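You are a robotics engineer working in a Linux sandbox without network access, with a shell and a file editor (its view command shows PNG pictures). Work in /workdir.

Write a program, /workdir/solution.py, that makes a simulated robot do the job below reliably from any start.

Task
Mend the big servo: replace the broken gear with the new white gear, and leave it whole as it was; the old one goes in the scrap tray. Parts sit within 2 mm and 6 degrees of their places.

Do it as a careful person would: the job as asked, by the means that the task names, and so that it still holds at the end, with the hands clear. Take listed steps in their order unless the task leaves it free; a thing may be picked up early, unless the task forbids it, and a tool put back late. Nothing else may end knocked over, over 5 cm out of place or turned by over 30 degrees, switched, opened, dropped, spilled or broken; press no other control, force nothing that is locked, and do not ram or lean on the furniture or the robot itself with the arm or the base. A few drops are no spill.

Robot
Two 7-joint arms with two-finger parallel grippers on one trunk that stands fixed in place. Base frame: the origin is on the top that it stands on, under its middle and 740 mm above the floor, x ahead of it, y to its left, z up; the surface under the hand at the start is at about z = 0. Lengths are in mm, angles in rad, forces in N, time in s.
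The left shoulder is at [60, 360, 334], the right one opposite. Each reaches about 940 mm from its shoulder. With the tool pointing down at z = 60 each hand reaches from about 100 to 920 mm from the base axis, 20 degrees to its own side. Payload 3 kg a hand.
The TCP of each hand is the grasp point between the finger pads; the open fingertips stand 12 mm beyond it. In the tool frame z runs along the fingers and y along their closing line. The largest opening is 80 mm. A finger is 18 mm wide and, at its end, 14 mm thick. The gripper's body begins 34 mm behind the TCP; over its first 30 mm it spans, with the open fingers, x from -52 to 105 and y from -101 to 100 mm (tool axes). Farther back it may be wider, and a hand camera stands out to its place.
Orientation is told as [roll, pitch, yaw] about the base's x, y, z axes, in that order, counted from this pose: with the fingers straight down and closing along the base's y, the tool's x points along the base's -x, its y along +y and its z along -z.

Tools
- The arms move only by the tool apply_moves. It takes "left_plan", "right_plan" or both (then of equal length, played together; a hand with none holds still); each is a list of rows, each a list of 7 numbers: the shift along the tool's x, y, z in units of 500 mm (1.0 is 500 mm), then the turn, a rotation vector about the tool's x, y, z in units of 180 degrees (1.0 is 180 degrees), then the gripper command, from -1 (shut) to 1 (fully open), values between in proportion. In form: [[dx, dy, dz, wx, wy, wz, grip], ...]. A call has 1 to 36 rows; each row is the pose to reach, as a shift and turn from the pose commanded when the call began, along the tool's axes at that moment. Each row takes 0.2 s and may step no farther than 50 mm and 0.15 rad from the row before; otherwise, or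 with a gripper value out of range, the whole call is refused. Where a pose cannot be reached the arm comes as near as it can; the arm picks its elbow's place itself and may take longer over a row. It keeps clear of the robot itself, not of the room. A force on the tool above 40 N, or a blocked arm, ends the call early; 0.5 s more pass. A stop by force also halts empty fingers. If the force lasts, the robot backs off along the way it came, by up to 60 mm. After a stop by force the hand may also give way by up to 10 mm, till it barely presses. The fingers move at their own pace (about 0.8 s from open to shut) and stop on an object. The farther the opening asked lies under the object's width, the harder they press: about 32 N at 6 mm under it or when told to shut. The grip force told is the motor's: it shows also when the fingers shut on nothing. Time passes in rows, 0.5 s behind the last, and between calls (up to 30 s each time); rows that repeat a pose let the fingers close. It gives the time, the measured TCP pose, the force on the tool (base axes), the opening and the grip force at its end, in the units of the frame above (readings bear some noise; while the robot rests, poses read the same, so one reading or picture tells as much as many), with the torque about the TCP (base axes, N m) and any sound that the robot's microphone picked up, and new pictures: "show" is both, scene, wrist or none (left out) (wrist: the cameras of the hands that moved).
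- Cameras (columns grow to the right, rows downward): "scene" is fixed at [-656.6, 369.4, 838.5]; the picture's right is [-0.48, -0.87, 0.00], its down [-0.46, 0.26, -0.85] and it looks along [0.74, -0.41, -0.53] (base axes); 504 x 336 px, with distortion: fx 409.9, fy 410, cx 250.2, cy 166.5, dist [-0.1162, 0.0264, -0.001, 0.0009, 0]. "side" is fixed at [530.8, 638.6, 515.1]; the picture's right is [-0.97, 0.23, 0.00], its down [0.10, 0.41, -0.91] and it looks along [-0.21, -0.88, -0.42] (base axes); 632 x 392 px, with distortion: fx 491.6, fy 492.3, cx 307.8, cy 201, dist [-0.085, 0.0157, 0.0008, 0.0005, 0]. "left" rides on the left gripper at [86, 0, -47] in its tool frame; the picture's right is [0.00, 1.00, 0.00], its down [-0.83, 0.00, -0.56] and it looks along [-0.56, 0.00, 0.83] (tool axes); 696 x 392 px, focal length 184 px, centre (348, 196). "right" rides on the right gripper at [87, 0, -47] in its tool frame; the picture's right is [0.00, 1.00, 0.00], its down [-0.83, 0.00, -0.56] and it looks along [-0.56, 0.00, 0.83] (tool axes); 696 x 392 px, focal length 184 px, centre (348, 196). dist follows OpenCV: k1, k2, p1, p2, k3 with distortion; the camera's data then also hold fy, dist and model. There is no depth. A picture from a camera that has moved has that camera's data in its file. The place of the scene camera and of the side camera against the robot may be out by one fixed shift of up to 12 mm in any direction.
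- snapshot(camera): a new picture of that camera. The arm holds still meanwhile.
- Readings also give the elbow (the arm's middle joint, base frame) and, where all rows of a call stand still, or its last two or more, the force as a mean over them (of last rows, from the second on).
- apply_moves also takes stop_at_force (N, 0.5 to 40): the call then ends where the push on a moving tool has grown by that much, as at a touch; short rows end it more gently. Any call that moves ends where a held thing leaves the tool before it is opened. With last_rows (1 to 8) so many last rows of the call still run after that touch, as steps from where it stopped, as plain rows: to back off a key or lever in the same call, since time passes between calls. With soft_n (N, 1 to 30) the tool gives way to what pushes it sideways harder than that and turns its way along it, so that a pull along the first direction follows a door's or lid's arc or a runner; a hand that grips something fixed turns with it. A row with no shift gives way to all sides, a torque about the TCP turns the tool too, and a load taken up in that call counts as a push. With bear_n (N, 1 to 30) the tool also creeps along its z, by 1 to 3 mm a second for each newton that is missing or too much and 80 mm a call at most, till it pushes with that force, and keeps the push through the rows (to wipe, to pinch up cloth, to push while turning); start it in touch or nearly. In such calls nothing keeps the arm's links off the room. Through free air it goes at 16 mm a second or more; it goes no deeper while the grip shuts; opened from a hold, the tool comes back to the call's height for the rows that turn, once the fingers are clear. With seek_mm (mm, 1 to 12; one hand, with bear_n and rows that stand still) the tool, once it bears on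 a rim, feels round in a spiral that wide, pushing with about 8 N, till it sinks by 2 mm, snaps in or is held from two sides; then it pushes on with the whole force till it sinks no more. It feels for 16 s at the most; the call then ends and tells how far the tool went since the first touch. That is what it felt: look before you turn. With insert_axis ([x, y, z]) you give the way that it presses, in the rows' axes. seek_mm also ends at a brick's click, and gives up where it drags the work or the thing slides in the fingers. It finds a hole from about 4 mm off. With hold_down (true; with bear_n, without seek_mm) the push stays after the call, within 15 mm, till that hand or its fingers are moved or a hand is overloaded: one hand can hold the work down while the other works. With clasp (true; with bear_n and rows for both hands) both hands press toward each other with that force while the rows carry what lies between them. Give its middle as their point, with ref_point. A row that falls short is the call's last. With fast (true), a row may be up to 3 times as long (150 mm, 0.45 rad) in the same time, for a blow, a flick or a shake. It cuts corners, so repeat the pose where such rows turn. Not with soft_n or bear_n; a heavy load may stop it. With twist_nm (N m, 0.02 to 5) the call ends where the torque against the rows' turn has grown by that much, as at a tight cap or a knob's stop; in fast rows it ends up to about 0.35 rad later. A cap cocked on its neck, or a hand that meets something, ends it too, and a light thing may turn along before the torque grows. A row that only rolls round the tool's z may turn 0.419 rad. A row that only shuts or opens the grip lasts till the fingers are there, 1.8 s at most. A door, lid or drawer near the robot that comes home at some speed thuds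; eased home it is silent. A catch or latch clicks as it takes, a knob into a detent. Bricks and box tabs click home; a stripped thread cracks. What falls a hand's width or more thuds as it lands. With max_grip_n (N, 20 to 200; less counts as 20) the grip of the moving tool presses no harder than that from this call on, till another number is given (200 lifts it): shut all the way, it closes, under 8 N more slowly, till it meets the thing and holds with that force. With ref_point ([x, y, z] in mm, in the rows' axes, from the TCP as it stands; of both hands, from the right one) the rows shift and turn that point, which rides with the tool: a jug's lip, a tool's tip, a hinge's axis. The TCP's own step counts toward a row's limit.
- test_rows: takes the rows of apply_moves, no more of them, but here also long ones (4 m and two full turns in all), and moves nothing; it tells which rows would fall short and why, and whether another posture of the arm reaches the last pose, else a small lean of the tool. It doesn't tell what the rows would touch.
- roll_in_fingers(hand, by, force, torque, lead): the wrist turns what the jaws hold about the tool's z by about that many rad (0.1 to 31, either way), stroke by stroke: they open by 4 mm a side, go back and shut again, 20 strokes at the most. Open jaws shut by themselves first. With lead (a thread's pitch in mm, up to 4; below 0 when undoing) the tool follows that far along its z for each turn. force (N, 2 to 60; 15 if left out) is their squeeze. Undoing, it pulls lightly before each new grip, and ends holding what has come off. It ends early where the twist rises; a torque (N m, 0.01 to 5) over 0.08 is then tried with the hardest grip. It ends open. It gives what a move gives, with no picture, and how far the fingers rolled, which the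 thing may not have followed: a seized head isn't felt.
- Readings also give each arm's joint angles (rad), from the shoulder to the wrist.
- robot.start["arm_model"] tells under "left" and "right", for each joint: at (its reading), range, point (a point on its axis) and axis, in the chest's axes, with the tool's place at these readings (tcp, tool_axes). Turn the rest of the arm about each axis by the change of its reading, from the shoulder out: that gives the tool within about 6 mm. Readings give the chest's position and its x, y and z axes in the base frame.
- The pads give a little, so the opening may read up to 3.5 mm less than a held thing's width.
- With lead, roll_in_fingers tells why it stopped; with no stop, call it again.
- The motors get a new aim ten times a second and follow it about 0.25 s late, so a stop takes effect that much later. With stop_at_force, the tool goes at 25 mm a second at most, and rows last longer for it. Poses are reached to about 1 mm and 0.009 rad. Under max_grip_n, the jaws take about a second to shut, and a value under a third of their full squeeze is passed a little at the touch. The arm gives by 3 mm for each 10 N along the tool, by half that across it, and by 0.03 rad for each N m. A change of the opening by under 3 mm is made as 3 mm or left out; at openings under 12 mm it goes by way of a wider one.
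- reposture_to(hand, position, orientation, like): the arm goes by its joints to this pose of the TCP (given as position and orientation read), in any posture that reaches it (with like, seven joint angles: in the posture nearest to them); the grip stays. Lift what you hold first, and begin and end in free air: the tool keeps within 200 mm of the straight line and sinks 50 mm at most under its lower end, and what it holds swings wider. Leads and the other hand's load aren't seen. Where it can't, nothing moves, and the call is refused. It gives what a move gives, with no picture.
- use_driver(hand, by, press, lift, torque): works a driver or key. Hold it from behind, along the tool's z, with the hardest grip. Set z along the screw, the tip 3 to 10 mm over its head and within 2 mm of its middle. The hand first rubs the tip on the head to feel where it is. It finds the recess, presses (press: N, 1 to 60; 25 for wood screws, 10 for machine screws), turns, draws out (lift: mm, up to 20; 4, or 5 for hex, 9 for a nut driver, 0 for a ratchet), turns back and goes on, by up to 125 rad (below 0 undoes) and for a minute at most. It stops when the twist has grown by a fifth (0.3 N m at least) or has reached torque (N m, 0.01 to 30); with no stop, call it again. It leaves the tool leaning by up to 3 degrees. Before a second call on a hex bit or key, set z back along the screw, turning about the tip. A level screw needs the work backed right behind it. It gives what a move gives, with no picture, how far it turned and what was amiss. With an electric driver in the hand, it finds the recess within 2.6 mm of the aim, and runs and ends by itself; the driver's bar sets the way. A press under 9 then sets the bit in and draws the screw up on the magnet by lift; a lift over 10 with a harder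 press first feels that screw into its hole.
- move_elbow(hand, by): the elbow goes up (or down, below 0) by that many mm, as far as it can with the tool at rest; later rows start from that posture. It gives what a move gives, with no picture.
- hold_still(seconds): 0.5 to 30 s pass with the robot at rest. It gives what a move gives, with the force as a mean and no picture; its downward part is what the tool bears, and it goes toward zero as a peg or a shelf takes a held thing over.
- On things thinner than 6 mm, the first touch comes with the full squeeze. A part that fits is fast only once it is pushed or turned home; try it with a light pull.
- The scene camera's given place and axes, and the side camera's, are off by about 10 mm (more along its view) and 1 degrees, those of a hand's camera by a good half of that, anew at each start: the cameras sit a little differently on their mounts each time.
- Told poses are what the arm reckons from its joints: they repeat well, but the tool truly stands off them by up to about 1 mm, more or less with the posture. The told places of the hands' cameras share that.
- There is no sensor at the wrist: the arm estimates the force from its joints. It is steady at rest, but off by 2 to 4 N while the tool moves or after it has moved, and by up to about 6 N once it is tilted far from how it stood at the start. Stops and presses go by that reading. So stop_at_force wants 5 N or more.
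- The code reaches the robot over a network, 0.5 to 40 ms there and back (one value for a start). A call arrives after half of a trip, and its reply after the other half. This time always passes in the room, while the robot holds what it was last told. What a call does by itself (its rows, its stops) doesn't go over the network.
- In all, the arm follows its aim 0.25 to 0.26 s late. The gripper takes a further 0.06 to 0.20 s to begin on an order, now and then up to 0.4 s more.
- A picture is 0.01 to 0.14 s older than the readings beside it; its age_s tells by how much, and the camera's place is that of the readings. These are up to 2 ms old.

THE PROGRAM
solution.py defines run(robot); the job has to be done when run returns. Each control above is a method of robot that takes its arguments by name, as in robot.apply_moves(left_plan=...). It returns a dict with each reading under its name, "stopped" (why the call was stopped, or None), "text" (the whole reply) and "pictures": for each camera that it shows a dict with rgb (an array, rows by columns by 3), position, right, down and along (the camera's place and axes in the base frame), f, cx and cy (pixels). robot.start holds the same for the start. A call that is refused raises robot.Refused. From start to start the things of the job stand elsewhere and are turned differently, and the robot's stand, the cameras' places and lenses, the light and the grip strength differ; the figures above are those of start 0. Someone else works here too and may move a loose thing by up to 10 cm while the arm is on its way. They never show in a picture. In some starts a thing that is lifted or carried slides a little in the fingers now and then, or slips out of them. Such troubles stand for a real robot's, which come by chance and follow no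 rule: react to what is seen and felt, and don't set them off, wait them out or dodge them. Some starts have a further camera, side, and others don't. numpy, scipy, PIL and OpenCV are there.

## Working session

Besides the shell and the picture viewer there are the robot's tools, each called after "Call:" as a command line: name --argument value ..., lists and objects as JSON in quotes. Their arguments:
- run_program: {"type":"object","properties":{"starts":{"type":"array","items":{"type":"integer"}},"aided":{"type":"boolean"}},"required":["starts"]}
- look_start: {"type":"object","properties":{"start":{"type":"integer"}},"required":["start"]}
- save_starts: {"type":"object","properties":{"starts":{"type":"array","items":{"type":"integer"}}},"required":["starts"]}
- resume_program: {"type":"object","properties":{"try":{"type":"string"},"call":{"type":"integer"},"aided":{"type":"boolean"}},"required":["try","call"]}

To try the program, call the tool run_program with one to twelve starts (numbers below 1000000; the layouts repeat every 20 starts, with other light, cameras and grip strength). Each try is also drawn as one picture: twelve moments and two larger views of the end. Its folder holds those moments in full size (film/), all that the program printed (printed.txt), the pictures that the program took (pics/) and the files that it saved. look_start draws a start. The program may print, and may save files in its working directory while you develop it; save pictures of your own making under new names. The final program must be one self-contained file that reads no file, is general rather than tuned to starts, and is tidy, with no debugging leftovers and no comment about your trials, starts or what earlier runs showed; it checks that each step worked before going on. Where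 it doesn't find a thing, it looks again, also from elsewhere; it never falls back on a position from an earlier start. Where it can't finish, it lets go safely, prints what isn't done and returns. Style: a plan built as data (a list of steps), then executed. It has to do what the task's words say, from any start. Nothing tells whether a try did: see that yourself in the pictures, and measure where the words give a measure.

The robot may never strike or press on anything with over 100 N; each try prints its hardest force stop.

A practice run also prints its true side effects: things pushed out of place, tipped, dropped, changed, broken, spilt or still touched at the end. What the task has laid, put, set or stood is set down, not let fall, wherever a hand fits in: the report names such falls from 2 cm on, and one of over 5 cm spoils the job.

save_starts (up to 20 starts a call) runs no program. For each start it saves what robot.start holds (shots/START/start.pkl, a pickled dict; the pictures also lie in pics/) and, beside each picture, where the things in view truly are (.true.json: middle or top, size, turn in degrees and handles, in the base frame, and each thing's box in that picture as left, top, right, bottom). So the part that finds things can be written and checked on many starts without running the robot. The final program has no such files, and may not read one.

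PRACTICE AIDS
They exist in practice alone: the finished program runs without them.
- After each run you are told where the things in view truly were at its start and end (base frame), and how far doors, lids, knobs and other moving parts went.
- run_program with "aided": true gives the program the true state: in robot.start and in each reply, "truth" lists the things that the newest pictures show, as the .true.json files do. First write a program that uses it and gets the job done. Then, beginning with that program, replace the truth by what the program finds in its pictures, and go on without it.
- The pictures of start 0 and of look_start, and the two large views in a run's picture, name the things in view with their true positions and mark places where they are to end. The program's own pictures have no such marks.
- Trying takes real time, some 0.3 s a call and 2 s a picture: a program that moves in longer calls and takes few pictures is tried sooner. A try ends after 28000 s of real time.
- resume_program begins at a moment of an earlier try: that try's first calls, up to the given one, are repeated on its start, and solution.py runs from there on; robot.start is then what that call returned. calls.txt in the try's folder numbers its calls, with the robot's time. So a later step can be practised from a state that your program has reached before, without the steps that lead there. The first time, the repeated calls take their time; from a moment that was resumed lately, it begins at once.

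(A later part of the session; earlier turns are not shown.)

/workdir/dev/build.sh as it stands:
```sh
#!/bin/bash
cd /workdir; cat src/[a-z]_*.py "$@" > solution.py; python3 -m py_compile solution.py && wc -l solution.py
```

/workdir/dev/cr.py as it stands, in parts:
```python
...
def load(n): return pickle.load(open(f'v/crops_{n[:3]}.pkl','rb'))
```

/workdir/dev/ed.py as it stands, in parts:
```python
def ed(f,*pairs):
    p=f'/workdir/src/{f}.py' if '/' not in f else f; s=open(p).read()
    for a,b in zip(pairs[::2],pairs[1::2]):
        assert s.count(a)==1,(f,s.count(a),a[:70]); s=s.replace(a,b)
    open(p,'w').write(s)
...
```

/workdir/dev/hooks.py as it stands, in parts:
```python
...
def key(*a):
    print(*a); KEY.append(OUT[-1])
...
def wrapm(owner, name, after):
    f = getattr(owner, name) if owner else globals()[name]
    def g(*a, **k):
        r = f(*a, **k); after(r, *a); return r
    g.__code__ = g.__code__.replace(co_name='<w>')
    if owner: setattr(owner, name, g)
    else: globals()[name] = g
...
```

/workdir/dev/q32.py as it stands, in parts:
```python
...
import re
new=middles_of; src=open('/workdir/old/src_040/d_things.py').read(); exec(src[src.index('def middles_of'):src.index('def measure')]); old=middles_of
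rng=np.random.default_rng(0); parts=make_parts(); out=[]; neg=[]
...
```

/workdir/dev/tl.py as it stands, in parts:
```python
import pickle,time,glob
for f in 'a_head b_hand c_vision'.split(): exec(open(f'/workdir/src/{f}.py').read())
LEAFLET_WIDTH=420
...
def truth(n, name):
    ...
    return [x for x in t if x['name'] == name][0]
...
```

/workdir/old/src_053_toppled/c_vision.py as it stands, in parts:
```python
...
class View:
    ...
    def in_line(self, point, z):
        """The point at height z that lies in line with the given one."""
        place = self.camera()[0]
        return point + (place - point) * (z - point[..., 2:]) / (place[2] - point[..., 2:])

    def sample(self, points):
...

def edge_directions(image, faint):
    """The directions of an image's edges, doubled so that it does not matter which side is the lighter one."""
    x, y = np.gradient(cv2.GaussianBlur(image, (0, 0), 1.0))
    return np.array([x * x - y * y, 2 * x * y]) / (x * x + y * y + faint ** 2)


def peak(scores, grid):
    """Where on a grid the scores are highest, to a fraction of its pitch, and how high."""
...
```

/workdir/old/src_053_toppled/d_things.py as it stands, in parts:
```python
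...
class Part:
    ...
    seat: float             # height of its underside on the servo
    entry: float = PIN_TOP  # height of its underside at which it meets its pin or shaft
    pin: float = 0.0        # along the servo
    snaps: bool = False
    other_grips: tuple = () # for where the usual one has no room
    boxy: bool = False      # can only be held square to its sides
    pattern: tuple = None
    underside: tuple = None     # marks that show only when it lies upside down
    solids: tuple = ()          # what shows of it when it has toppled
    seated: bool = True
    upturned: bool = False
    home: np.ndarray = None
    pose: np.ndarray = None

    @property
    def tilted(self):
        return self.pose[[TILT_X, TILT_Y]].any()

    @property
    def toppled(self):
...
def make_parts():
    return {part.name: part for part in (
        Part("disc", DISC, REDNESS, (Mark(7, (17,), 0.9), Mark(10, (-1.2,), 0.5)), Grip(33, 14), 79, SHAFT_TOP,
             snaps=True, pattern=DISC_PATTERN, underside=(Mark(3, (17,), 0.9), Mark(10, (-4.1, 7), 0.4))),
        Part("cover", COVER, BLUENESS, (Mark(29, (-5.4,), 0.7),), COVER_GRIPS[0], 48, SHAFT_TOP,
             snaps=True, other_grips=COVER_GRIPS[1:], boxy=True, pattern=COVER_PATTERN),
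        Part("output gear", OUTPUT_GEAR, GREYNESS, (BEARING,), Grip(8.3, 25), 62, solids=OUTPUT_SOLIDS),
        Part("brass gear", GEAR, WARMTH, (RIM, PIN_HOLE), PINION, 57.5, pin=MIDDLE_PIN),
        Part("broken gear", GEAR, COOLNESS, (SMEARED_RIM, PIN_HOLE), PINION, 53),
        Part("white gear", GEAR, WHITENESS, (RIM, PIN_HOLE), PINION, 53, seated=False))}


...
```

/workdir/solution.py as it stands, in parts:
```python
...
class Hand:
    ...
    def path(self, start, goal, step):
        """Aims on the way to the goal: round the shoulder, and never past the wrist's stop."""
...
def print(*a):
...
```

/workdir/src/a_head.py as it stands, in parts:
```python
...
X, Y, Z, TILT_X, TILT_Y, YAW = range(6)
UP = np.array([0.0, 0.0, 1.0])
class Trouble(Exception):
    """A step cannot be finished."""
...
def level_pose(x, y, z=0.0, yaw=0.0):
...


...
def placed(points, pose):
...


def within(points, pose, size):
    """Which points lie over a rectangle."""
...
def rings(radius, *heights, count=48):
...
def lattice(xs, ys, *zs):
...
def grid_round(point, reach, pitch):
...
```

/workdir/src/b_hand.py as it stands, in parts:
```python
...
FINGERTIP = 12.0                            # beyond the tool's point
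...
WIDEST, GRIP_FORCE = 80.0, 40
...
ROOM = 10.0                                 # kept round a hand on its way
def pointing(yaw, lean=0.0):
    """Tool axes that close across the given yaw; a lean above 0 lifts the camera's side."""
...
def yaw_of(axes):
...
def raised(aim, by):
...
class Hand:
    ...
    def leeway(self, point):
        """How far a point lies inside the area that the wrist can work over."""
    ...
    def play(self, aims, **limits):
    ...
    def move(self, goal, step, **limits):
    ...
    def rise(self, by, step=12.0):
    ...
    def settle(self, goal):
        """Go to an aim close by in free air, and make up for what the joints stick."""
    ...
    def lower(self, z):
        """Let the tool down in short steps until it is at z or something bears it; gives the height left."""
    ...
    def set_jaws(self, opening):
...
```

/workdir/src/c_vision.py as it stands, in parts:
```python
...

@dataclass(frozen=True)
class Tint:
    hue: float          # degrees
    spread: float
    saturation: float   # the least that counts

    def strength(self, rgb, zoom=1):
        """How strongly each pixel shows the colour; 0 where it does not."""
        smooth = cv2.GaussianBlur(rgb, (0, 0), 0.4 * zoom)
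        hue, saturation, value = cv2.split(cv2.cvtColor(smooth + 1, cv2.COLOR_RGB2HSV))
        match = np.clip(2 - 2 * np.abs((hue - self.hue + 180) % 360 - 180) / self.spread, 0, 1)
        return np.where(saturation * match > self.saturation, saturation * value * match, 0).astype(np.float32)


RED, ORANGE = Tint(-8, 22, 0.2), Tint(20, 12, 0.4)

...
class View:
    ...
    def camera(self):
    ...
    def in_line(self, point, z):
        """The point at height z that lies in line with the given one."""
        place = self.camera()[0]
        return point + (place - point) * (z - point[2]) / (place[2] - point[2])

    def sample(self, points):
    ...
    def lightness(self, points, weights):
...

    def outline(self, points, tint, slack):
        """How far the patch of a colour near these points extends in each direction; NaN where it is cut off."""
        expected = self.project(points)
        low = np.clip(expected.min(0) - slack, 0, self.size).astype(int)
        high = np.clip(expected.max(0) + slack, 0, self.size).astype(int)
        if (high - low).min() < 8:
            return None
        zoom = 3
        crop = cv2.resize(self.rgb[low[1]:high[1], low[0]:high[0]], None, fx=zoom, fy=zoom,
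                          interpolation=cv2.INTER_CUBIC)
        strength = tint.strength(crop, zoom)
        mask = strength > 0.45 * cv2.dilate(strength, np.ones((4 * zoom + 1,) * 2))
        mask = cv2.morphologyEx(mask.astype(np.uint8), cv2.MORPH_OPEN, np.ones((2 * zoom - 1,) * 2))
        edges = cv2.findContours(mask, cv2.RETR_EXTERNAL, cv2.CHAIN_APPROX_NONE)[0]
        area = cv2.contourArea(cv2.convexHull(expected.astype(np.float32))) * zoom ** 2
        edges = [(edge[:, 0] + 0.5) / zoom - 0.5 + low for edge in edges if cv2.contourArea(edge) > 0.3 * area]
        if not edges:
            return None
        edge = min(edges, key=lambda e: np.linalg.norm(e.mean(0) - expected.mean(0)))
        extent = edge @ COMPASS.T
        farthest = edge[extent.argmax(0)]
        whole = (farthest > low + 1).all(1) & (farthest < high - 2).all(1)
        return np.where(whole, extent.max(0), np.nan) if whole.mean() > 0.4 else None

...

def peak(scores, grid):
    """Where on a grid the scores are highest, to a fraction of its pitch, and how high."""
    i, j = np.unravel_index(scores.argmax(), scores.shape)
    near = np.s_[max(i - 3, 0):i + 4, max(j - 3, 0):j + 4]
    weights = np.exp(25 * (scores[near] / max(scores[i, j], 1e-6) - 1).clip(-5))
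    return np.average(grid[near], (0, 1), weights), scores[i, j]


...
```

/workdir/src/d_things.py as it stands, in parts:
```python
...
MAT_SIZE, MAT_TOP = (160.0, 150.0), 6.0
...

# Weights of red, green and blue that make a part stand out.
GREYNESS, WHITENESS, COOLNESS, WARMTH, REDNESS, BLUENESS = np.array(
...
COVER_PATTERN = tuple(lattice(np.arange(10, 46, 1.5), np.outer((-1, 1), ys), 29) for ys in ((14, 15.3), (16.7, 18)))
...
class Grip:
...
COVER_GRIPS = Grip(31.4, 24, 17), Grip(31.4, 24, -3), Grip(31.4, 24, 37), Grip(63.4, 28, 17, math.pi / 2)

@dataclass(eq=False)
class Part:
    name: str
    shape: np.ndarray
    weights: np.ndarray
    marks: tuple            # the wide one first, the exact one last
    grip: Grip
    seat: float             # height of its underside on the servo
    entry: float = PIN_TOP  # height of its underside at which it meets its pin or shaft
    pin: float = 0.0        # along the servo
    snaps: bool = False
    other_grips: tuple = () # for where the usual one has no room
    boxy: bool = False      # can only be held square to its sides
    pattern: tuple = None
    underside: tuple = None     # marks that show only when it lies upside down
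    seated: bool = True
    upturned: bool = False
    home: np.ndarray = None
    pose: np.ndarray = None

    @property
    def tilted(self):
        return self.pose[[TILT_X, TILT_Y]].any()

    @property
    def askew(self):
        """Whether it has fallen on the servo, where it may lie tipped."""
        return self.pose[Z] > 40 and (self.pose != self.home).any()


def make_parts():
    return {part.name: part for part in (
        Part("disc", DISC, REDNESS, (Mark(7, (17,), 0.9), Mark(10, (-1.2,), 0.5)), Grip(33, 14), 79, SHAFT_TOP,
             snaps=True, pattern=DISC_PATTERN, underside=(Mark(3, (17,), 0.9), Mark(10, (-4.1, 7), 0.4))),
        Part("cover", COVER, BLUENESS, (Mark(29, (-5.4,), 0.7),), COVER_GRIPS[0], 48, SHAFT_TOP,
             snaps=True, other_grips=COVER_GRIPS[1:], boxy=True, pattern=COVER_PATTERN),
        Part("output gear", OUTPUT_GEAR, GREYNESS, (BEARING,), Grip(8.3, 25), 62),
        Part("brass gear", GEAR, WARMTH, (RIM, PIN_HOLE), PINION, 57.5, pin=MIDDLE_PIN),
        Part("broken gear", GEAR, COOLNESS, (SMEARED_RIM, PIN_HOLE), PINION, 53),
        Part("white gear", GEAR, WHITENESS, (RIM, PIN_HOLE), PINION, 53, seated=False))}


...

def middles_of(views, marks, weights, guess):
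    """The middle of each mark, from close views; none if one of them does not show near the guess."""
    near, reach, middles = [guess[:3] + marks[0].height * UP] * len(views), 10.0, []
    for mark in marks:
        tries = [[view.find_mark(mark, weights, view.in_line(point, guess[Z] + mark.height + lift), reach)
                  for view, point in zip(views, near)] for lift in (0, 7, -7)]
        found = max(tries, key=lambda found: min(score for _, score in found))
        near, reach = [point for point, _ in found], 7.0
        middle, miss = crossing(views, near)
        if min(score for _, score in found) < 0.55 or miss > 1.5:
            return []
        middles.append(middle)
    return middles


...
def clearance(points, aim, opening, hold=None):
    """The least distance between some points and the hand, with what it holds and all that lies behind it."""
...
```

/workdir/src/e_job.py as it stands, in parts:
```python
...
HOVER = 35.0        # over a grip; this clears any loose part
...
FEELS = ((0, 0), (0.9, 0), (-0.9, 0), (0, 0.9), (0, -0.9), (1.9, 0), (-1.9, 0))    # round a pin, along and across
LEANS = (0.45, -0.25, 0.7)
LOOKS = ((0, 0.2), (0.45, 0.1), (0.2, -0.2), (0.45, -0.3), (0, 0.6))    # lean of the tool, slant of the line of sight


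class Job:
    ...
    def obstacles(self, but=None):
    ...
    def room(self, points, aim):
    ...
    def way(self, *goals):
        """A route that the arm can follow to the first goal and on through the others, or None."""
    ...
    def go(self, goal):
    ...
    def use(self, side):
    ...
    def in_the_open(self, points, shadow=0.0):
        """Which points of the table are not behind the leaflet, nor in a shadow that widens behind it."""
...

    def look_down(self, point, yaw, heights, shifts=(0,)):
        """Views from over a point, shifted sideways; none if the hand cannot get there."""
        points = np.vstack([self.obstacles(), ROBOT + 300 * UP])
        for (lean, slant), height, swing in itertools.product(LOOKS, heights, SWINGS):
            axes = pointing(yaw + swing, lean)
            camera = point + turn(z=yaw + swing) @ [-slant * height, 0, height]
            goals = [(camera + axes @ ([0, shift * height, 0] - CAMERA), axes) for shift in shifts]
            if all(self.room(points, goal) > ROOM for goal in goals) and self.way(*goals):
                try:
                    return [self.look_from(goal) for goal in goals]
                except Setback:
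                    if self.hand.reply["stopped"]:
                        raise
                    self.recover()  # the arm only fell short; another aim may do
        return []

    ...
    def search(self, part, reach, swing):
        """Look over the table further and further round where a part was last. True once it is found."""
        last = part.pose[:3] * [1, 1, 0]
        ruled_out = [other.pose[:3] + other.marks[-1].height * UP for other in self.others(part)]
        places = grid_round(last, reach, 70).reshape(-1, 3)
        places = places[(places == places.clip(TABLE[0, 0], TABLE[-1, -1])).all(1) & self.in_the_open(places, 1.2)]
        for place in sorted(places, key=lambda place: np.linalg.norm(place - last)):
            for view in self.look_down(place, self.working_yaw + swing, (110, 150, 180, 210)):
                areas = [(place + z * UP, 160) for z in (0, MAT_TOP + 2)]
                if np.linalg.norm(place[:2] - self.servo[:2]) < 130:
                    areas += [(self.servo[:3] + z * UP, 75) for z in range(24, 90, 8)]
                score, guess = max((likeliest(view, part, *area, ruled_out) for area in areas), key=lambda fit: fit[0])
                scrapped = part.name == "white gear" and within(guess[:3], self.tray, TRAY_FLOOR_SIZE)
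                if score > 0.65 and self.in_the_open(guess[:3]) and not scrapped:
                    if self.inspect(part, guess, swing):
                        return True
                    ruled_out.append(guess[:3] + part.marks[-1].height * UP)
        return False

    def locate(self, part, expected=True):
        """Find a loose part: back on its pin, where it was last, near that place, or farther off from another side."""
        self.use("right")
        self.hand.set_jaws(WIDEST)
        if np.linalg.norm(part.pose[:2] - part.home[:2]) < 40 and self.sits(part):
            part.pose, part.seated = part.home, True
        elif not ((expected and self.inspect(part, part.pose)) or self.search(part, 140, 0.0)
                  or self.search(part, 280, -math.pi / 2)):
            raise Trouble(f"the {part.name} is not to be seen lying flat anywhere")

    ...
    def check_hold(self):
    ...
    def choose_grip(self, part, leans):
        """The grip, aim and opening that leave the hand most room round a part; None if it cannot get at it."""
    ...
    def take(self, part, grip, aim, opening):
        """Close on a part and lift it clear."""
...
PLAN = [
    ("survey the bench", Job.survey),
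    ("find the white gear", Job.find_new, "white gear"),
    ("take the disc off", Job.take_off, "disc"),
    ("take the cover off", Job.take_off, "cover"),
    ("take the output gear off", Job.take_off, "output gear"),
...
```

View /workdir/runs/054_start511/film.png

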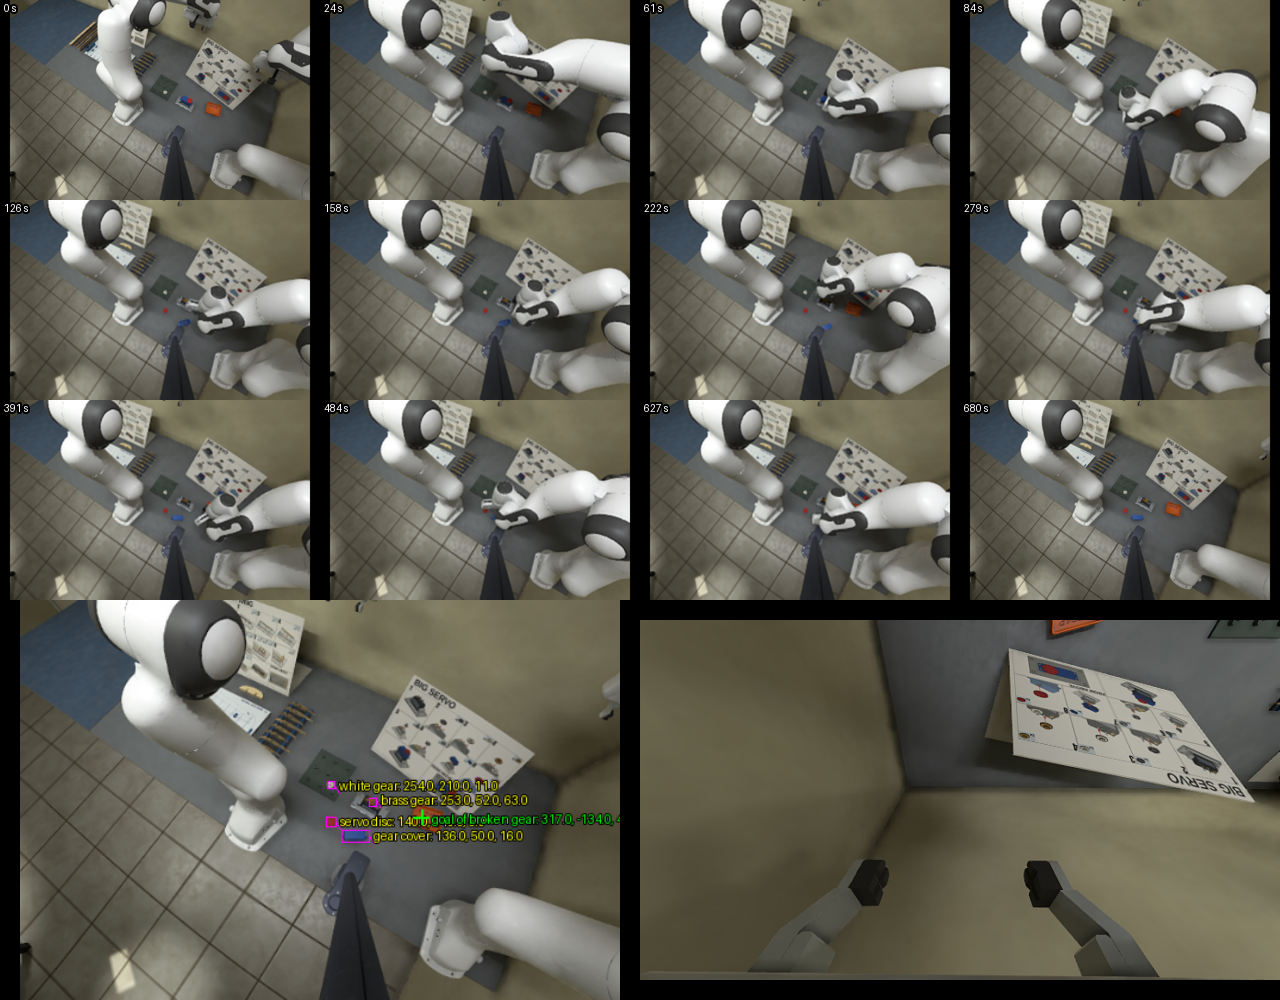

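```bash
cd /workdir && cat > dev/q50.py <<'E'
import pickle, glob, re, numpy as np, os
N = {'disc': 'servo disc', 'cover': 'gear cover'}
tot = 0
for d in sorted(glob.glob('runs/0*_start*')):
    if not os.path.exists(d + '/out.txt') or int(d[5:8]) < 25: continue
    src = open(d + '/solution.py').read()
    inj = [k for k in ('DROP', 'TOPPLED') if k in src]
    if inj: continue
    tot += 1
    txt = open(d + '/out.txt').read()
    ms = re.findall(r'\[(\d+)\] setback: the (.*) slipped', txt)
    if not ms: continue
    L = pickle.load(open(d + '/log.pkl', 'rb'))
    for n, name in ms:
        n = int(n); e = L[n - 1]; side = e['side']; t = None
        for f in L[n + 1:n + 14]:
            t = next((x for x in f.get('truth') or [] if x['name'] == N.get(name, name)), t)
            if t and f['call'] == 'snapshot': break
        k = n - 1
        while k > 0 and L[k - 1]['load']: k -= 1
        p0 = np.array(L[k - 1][side + '_position']); p = np.array(e[side + '_position']); sv = e['homes']['cover'][:2]
        print(d[5:], name[:6].ljust(6), 'took z%3.0f' % p0[2], 'dt %4.1f' % (e['time'] - L[k - 1]['time']), 'moved %3.0f' % np.linalg.norm(p[:2] - p0[:2]), 'z%4.0f' % p[2], '/'.join(e['stack'][-5:-1])[-24:].ljust(24), t and ((np.array(t['centre'][:2]) - sv).round(), t['centre'][2], t['tilt']), 'OK' if 'mended' in txt[-200:] else 'FAIL')
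print(tot)
E
python3 dev/q50.py
```

```text
025_start103 brass  took z 75 dt  9.4 moved 398 z  26 take_off/set_down/move   (array([ 247., -293.]), 5.0, 0) OK
025_start104 brass  took z 75 dt  4.9 moved 182 z 178 e_off/set_down/go/travel (array([102., -89.]), 5.0, 0) OK
025_start104 brass  took z 17 dt  7.4 moved 310 z  31 take_off/set_down/move   (array([ 161., -309.]), 5.0, 0) OK
026_start113 brass  took z 75 dt  7.7 moved 237 z  42 e_off/set_down/go/travel None OK
026_start134 disc   took z 94 dt  7.5 moved 346 z  40 e_off/set_down/go/travel (array([ 100., -322.]), 5.0, 0) OK
026_start134 brass  took z 75 dt 11.3 moved 420 z  27 take_off/set_down/move   (array([ 227., -333.]), 5.0, 0) OK
027_start118 brass  took z 18 dt  5.0 moved 169 z  72 put_on/go/travel         (array([ 64., 110.]), 5.0, 0) OK
027_start136 output took z 87 dt  2.6 moved   1 z 106 fetch/take/rise/move     (array([-0., -0.]), 74.0, 0) FAIL
030_start104 disc   took z 14 dt 30.6 moved   1 z  39 spoil/set_down/go/travel (array([137., -21.]), 17.0, 90) FAIL
031_start102 output took z 87 dt  4.4 moved 113 z  50 e_off/set_down/go/travel None OK
031_start102 brass  took z 15 dt  2.4 moved   0 z  40 spoil/take/rise/move     None OK
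031_start110 white  took z 20 dt  3.7 moved  65 z  68 poil/turn_over/go/travel (array([ -2., 166.]), 15.0, 19) FAIL
031_start113 white  took z454 dt 64.5 moved 578 z  41 spoil/set_down/go/travel (array([ 143., -235.]), 5.0, 0) FAIL
031_start113 brass  took z 14 dt 21.0 moved   1 z  39 spoil/set_down/go/travel (array([ 55., -32.]), 5.0, 0) FAIL
032_start121 disc   took z 14 dt  2.9 moved   1 z  39 put_on/go/travel         (array([ 132., -295.]), 5.0, 0) OK
032_start125 white  took z 16 dt  4.4 moved 136 z  50 put_on/go/travel         (array([ -1., 203.]), 15.0, 19) OK
033_start130 output took z 24 dt  2.3 moved   1 z  49 fetch/take/rise/move     (array([157., 128.]), 12.0, 0) OK
033_start132 white  took z 16 dt  4.5 moved  73 z  55 put_on/go/travel         (array([ 134., -294.]), 5.0, 0) OK
033_start135 output took z 26 dt  2.5 moved   1 z  50 fetch/take/rise/move     (array([108.,  66.]), 12.0, 0) OK
033_start135 output took z 25 dt  5.2 moved  75 z  99 put_on/go/travel         (array([55., 42.]), 12.0, 0) OK
035_start174 disc   took z 14 dt  4.4 moved  22 z  49 put_on/go/travel         (array([ 144., -353.]), 5.0, 180) OK
040_start191 cover  took z 72 dt  6.1 moved 158 z  59 e_off/set_down/go/travel (array([-110.,  -89.]), 15.0, 0) OK
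040_start312 disc   took z 93 dt  8.3 moved 334 z  49 e_off/set_down/go/travel (array([ 149., -287.]), 5.0, 0) OK
045_start256 white  took z 17 dt  5.0 moved  77 z  57 put_on/go/travel         (array([-41.,  98.]), 5.0, 0) OK
046_start261 cover  took z 72 dt  9.9 moved 399 z  58 e_off/set_down/go/travel (array([ 138., -343.]), 15.0, 0) OK
048_start273 brass  took z 74 dt  6.4 moved 303 z  51 e_off/set_down/go/travel (array([  74., -236.]), 5.0, 0) OK
048_start289 output took z 87 dt  4.0 moved 126 z  61 e_off/set_down/go/travel (array([ 19., 127.]), 11.0, 99) FAIL
048_start290 white  took z 22 dt  2.7 moved   1 z  57 fetch/take/rise/move     (array([-26., 183.]), 11.0, 0) OK
049_start329 brass  took z 74 dt  7.4 moved 328 z  36 take_off/set_down/move   (array([138., 316.]), 5.0, 0) OK
054_start500 disc   took z 14 dt  2.8 moved   0 z  49 fetch/take/rise/move     (array([125., -71.]), 5.0, 0) OK
054_start511 cover  took z 72 dt  5.0 moved  94 z  73 e_off/set_down/go/travel (array([-123.,  -40.]), 15.0, 180) FAIL
162
```

```bash
cd /workdir && python3 - <<'E'
import pickle
print(pickle.load(open('shots/0/start.pkl','rb'))['arm_model']['right']['range'])
E
cat dev/ed.py; cat dev/q47.py; cat dev/lg.py
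```

```text
[[-2.86234, 2.86234], [-1.72788, 1.72788], [-2.86234, 2.86234], [0.10472, 3.03687], [-2.86234, 2.86234], [-0.57596, 3.12414], [-3.64774, 2.07694]]
def ed(f,*pairs):
    p=f'/workdir/src/{f}.py' if '/' not in f else f; s=open(p).read()
    for a,b in zip(pairs[::2],pairs[1::2]):
        assert s.count(a)==1,(f,s.count(a),a[:70]); s=s.replace(a,b)
    open(p,'w').write(s)
def cut(f,a,b,new):
    p=f'/workdir/src/{f}.py'; s=open(p).read(); i=s.index(a); j=s.index(b,i) if b else len(s)
    open(p,'w').write(s[:i]+new+s[j:])
exec(open('/workdir/dev/sim.py').read())
for s in eval(sys.argv[1]):
    run=f'052_start{s}'; V=[v for v in pics(run)][-10:]; t=[v.truth['output gear'] for v in V if 'output gear' in v.truth][-1]; c=np.array([*t['centre'][:2],13.5])
    j=state(run,V[-1].i); fake(j); p=j.parts['output gear']; t0=time.time()
    sc,pose=likeliest_toppled(V[1:5],p,c); sc,pose=likeliest_toppled(V[1:5],p,pose[:3]); p.pose=pose; p.seated=False
    print(s,'%.2f'%sc,(placed(12*UP,pose)-t['centre']).round(1),axes_of(pose)[:,2].round(2),'%.1f s'%(time.time()-t0))
    for side in ('right','left'):
        j.use(side); ch=j.choose_grip(p,(0,))
        if ch: break
    if not ch: print('   no grip'); continue
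    j.go(ch[1]); j.hand.opening=0; j.hold=Hold(p,ch[0],j.hand); shaft=axes_of(pose)[:,2]@j.hand.axes; wheel=(placed(2.5*UP,pose)-j.hand.position)@j.hand.axes
    hr=half_righted(p,j.hand.aim); j.hand.travel([hr,raised(hr,31)])
    try: aim=j.free_spot(j.hands['right'])
    except Trouble: print('   no spot'); continue
    print('  ',side,'lean %.2f -> %.2f'%(math.asin(ch[1][1][Z,X]),j.hold.lean),'wheel',wheel.round(1),'tilts',[round(math.degrees(math.acos((a@shaft)[2]))) for a in (ch[1][1],hr[1],aim[1])],aim[0].round())
import pickle,time,glob,sys
for f in sorted(glob.glob('/workdir/src/[a-d]_*.py')): exec(open(f).read())
NAMES = {'disc': 'servo disc', 'cover': 'gear cover'}
class H: pass
def pics(run):
    L=pickle.load(open(f'/workdir/runs/{run}/log.pkl','rb'))
    for i,e in enumerate(L):
        for k,p in e['pictures'].items():
            h=H(); h.mount=e['mount'] if i>40 else L[45]['mount']
            v=View({**p,'rgb':cv2.imdecode(p['rgb'],-1)},h)
            v.e=e; v.i=i+1; v.run=run; v.stack='/'.join(e['stack']); s=e['side']
            v.tcp=np.array(e[s+'_position']); v.R=Rotation.from_euler('xyz', e[s+'_orientation']).as_matrix() @ TOOL_DOWN
            v.truth={t['name']:t for t in e.get('truth') or [] if 'centre' in t}
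            yield v
def top(v,xy,z,half=24,res=0.3):
    g=np.arange(-half,half,res); G=np.stack(np.meshgrid(g+xy[0],g+xy[1],[z],indexing='ij'),-1)[:,:,0]
    px=v.project(G).astype(np.float32)
    return cv2.remap(v.rgb,px[...,0],px[...,1],cv2.INTER_CUBIC)
def gam(im,g=0.7): return 255*(np.clip(im,0,255)/255)**g
def lab(im,t):
    im=np.ascontiguousarray(np.clip(im if im.ndim==3 else np.dstack([im]*3),0,255).astype(np.uint8)); cv2.putText(im,t,(2,11),0,0.4,(255,255,0),1); return im
def save(ims,cols,name='a',sc=1):
    ims=[np.clip(i if i.ndim==3 else np.dstack([i]*3),0,255).astype(np.uint8) for i in ims]
    while len(ims)%cols: ims.append(np.zeros_like(ims[0]))
    im=np.vstack([np.hstack(ims[i:i+cols]) for i in range(0,len(ims),cols)])[:,:,::-1]
    cv2.imwrite(f'/workdir/v/{name}.png',cv2.resize(im,None,fx=sc,fy=sc,interpolation=cv2.INTER_AREA if sc<1 else cv2.INTER_CUBIC))
def target(v):
    P=v.e['poses']; c=v.camera()[0][:2] if 'look_down' in v.stack else v.tcp[:2]
    return min((k for k in P if P[k] is not None and P[k][2]<30),key=lambda k:np.linalg.norm(P[k][:2]-c))
RUNS=['016_start0']+[f'017_start{n}' for n in (1,2,4,5,6)]
def plot(D,names,w=1300,h=230,lim=330):
    im=np.full((h,w,3),255,np.uint8); D=np.array(D,float); cols=[(255,0,0),(0,0,0),(0,160,0),(0,0,255),(255,0,255),(0,190,190),(200,140,0)]
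    for g in range(-300,301,100): cv2.line(im,(0,int(h/2-g*h/2/lim)),(w,int(h/2-g*h/2/lim)),(200,200,200) if g else (120,120,120),1)
    for k in range(D.shape[1]):
        cv2.polylines(im,[np.c_[np.linspace(0,w,len(D)),h/2-D[:,k]*h/2/lim].astype(np.int32)],False,cols[k],1,cv2.LINE_AA); cv2.putText(im,names[k],(5+90*k,12),0,0.45,cols[k],1)
    return im
```

```bash
cd /workdir && python3 - <<'E'
exec(open('dev/ed.py').read())
ed('c_vision',
"        return point + (place - point) * (z - point[2]) / (place[2] - point[2])\n",
"        return point + (place - point) * (z - point[..., 2:]) / (place[2] - point[..., 2:])\n",
"    def outline(self, points, tint, slack):",
'''    def sketch(self, solids, middle, pitch):
        """The edges of some solids as they would show on a level grid round a point, weighed to add up to 1."""
        outlines = [(self.in_line(solid, middle[Z]) - middle)[:, 1::-1] / pitch
                    for solid in sorted(solids, key=lambda solid: -np.linalg.norm(solid.mean(0) - self.camera()[0]))]
        size = math.ceil(np.abs(np.vstack(outlines)).max()) + 4
        image = np.zeros((2 * size + 1,) * 2, np.float32)
        for shade, corners in enumerate(outlines, 1):
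            cv2.fillConvexPoly(image, cv2.convexHull((corners + size).round().astype(np.int32)), shade)
        edges = edge_directions(image, 0.2)
        return edges / np.linalg.norm(edges, axis=0).sum()

    def outline(self, points, tint, slack):''',
"def peak(scores, grid):",
'''def edge_directions(image, faint):
    """The directions of an image's edges, doubled so that it does not matter which side is the lighter one."""
    x, y = np.gradient(cv2.GaussianBlur(image, (0, 0), 1.0))
    return np.array([x * x - y * y, 2 * x * y]) / (x * x + y * y + faint ** 2)


def peak(scores, grid):''')
ed('d_things',
"# Weights of red, green",
'''# The same as solids, for telling how a part lies that has fallen over.
OUTPUT_SOLIDS = (rings(1.6, -0.2), rings(12.5, 0), rings(12.5, 0, 5), rings(9, 7, 13), rings(4, 13, 24),
                 *(rings(12.7, 0, 5, count=28)[[i, i + 1, i + 28, i + 29]] for i in range(0, 28, 2)))
COVER_SOLIDS = (lattice((-32, 32), (-16, 16), 0, 29), lattice((-42, -32), (-14, 14), 0, 3),
                lattice((32, 42), (-14, 14), 0, 3))

# Weights of red, green''',
'''@dataclass(eq=False)
class Part:''',
'''@dataclass(frozen=True)
class Fall:
    """A way in which a part may lie turned over about its x, and how it is rolled back."""
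    tilt: float
    height: float       # of its underside's middle
    stroke: tuple = ()  # y and z of the fingertips' rear edge, from where they first touch its top


OUTPUT_FALLS = Fall(0, 0), Fall(2.04, 13.5, ((-14, 24.5), (16, 24.5), (33, 24.5)))
COVER_FALLS = (Fall(0, 0), Fall(math.pi / 2, 16, ((-8, 32), (5, 32.5), (16, 29), (23, 22.5), (42, 22.5))),
               Fall(math.pi, 29, ((10, 29), (21, 27.5), (29, 22.5), (35, 16), (54, 16))))


@dataclass(eq=False)
class Part:''',
'''    seated: bool = True
''',
'''    solids: tuple = ()
    falls: tuple = ()
    seated: bool = True
''',
"boxy=True, pattern=COVER_PATTERN),", "boxy=True, pattern=COVER_PATTERN,\n             solids=COVER_SOLIDS, falls=COVER_FALLS),",
"Grip(8.3, 25), 62),", "Grip(8.3, 25), 62,\n             solids=OUTPUT_SOLIDS, falls=OUTPUT_FALLS),",
"def middles_of(",
'''def likeliest_fall(views, part, foot):
    """The score, pose and fall that best explain the edges close to a point on the table."""
    size, fits = np.ptp(part.shape[:, X]), []
    pitch = math.sqrt(size) / 6.4
    for fall in part.falls:
        middle = foot + fall.height * UP
        grid = grid_round(middle, pitch * round(1.8 * size / pitch), pitch)
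        inner = (np.abs(grid - middle) < 0.7 * size).all(-1)
        edges = [edge_directions(view.lightness(grid, part.weights), 0.015) for view in views]
        for yaw in np.linspace(0, 2 * math.pi, round(6 * math.sqrt(size)), endpoint=False):
            pose = np.r_[middle, fall.tilt * math.cos(yaw), fall.tilt * math.sin(yaw), yaw]
            solids = [placed(solid, pose) for solid in part.solids]
            scores = sum(cv2.filter2D(seen, -1, drawn, borderType=cv2.BORDER_CONSTANT) / len(views)
                         for view, both in zip(views, edges)
                         for seen, drawn in zip(both, view.sketch(solids, middle, pitch)))
            pose[:3], score = peak(scores * inner, grid)
            fits.append((score, pose, fall))
    return max(fits, key=lambda fit: fit[0])


def middles_of(''')
ed('e_job',
'''    def locate(self, part, expected=True):''',
'''    def fall_fits(self, part, point, reach):
        """Scores, poses and falls of a part round a point, the best first."""
        foot = np.r_[point[:2], MAT_TOP * within(point, self.mat, MAT_SIZE)]
        views = [view for swing in (0, 1.5)
                 for view in self.look_down(foot + 14 * UP, self.working_yaw + swing, (95, 120, 150), (-0.22, 0.22))]
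        feet = grid_round(foot, reach, 1.37 * np.ptp(part.shape[:, X])).reshape(-1, 3) if views else []
        return sorted((likeliest_fall(views, part, foot) for foot in feet), key=lambda fit: -fit[0])

    def find_fallen(self, part):
        """The pose and the fall of a part that lies fallen over near where it was last, or None."""
        for _, guess, _ in self.fall_fits(part, part.pose[:3], 70)[:3]:
            for score, pose, fall in self.fall_fits(part, guess[:3], 0):
                if score > 0.27 and fall.stroke:
                    return pose, fall
        return None

    def roll(self, part, pose, fall):
        """Press the shut fingers on a fallen part and draw them along, so that it tips back toward its foot."""
        points, foot = self.obstacles(but=part), level_pose(*pose[:2], pose[Z] - fall.height, pose[YAW])
        for side, quarter in itertools.product(self.hands, QUARTERS):
            offset = [0, 9 if quarter % 2 else 12, FINGERTIP]
            aims = [(placed(np.add([0, y, z], offset), foot), pointing(pose[YAW] + quarter * math.pi / 2))
                    for y, z in fall.stroke]
            self.use(side)
            if min(clearance(points, aim, 0) for aim in aims) > 3 and self.way(raised(aims[0], HOVER), *aims):
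                break
        else:
            raise Trouble(f"no hand gets at the fallen {part.name}")
        hand = self.hand
        self.go(raised(aims[0], HOVER))
        hand.set_jaws(0)
        if hand.move(raised(aims[0], 10), 5.0, stop_at_force=10) and hand.settle(raised(aims[0], 8)) \\
                and abs(hand.lower(aims[0][0][Z] - 7) - 7) < 4:
            shift = hand.aim[0] - aims[0][0] - 2 * UP
            all(hand.move((position + shift, axes), 3.0, stop_at_force=20) for position, axes in aims)
        hand.rise(HOVER)
        part.pose = level_pose(*placed(np.array([0, fall.stroke[-1][0] - 20, 0]), foot), part.pose[YAW])

    def stand_up(self, part):
        """Roll a part back on its foot if it has fallen over. True once it is seen to stand."""
        for _ in range(5):
            fallen = part.falls and self.find_fallen(part)
            if not fallen:
                break
            self.roll(part, *fallen)
            self.use("right")
            self.hand.set_jaws(WIDEST)
            if self.search(part, 0, 0.0):
                return True
        return False

    def locate(self, part, expected=True):''',
'''                  or self.search(part, 280, -math.pi / 2)):
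            raise Trouble(f"the {part.name} is not to be seen lying flat anywhere")''',
'''                  or self.stand_up(part) or self.search(part, 280, -math.pi / 2)):
            raise Trouble(f"the {part.name} is not to be found")''',
"LEANS = (0.45, -0.25, 0.7)\n", "LEANS = (0.45, -0.25, 0.7)\nQUARTERS = (1, 3, 0, 2)\n",
'''    def look_down(self, point, yaw, heights, shifts=(0,)):
        """Views from over a point, shifted sideways; none if the hand cannot get there."""''',
'''    def look_down(self, point, yaw, heights, shifts=(0,), lowest=0.0):
        """Views from over a point, shifted sideways; none if the hand cannot get there."""''',
"if all(self.room(points, goal) > ROOM for goal in goals) and", "if all(goal[0][Z] > lowest and self.room(points, goal) > ROOM for goal in goals) and",
"self.working_yaw + swing, (110, 150, 180, 210)):", "self.working_yaw + swing, (110, 150, 180, 210), lowest=50):",
"foot + 14 * UP, self.working_yaw + swing, (95, 120, 150), (-0.22, 0.22))]", "foot + 14 * UP, self.working_yaw + swing, (95, 120, 150), (-0.22, 0.22), 50)]")
E
cat > dev/topple.py <<'E'

# ======== practice: let the output gear or the cover fall over ========
import random
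_take_off = Job.take_off
DONE = []
def both(j, n): return [(j.rec.truth[k]['centre'], j.rec.truth[k]['tilt']) for k in (('output gear', 'ball bearing') if n != 'cover' else ('gear cover',))]
def take_off(self, name):
    rnd = random.Random(int(self.rec.start['pictures']['right']['rgb'].sum()))
    which = rnd.choice(WHICH)
    _take_off(self, name)
    if name != which or DONE: return
    DONE.append(name); hand = self.hand; part = self.parts[name]
    q = rnd.choice(QS); globals()['QUARTERS'] = q
    keep = part.grip, part.other_grips
    if name == 'cover': part.grip, part.other_grips = COVER_GRIPS[3], ()
    choice = self.choose_grip(part, (-0.4,))
    part.grip, part.other_grips = keep
    if not choice: key('  >> no grip'); builtins.print(*KEY, sep='\n'); raise Trouble('none')
    self.take(part, *choice)
    z = 42 if name != 'cover' else rnd.choice(CZ)
    for k in range(1500):
        s = 30 + k / 8; c = self.servo[:3] if NEAR else part.pose[:3] * [1, 1, 0]
        goal = c + [rnd.uniform(-s, s), rnd.uniform(-s, s), z], pointing(rnd.uniform(-3.14, 3.14), 1.1)
        if np.linalg.norm(goal[0][:2] - self.servo[:2]) > FAR and self.in_the_open(goal[0], 1.2) and self.room(self.obstacles(), goal) > ROOM and hand.leeway(goal[0]) > 130 and self.way(goal): break
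    else: key('  >> no tipping aim'); builtins.print(*KEY, sep='\n'); raise Trouble('none')
    self.go(goal); hand.set_jaws(80 if name == 'cover' else 24); hand.play([hand.aim] * 5)
    key('  >> TOPPLED', name, goal[0].round(), round(math.degrees(yaw_of(goal[1]))), 'quarters', q)
    hand.set_jaws(0); self.check_hold()
wrapm(Job, 'fall_fits', lambda r, j, p, pt, reach: key('  >> fits', reach, [('%.2f' % s, f.tilt, placed(12 * UP, q).round().tolist()) for s, q, f in r[:1 + 2 * (reach > 0)]], both(j, p.name)))
wrapm(Job, 'roll', lambda r, j, p, *a: key('  >> rolled', j.hand.side, both(j, p.name)))
_locate, _search = Job.locate, Job.search
def search(self, part, reach, swing): return _search(self, part, 0 if QUICK and DONE else reach, swing)
def locate(self, part, expected=True):
    try: _locate(self, part, expected)
    except Trouble as t:
        key('  >> trouble', t)
        if not isinstance(t, Setback): builtins.print(*KEY, sep='\n')
        raise
    if DONE and part.name == DONE[0] and SHORT:
        key('  >> upright', both(self, part.name)); builtins.print(*KEY, sep='\n'); PLAN[:] = []; raise Trouble('righted')
Job.locate, Job.search = locate, search
for i, s in enumerate(PLAN):
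    if s[1] is _take_off: PLAN[i] = (s[0], take_off, *s[2:])
SHORT, QUICK, NEAR, FAR, WHICH, QS, CZ = True, True, False, 120, ('cover', 'output gear'), ((1, 3, 0, 2), (0, 2, 1, 3)), (45, 65)
E
dev/build.sh dev/hooks.py dev/topple.py
```

```text
1619 solution.py
```

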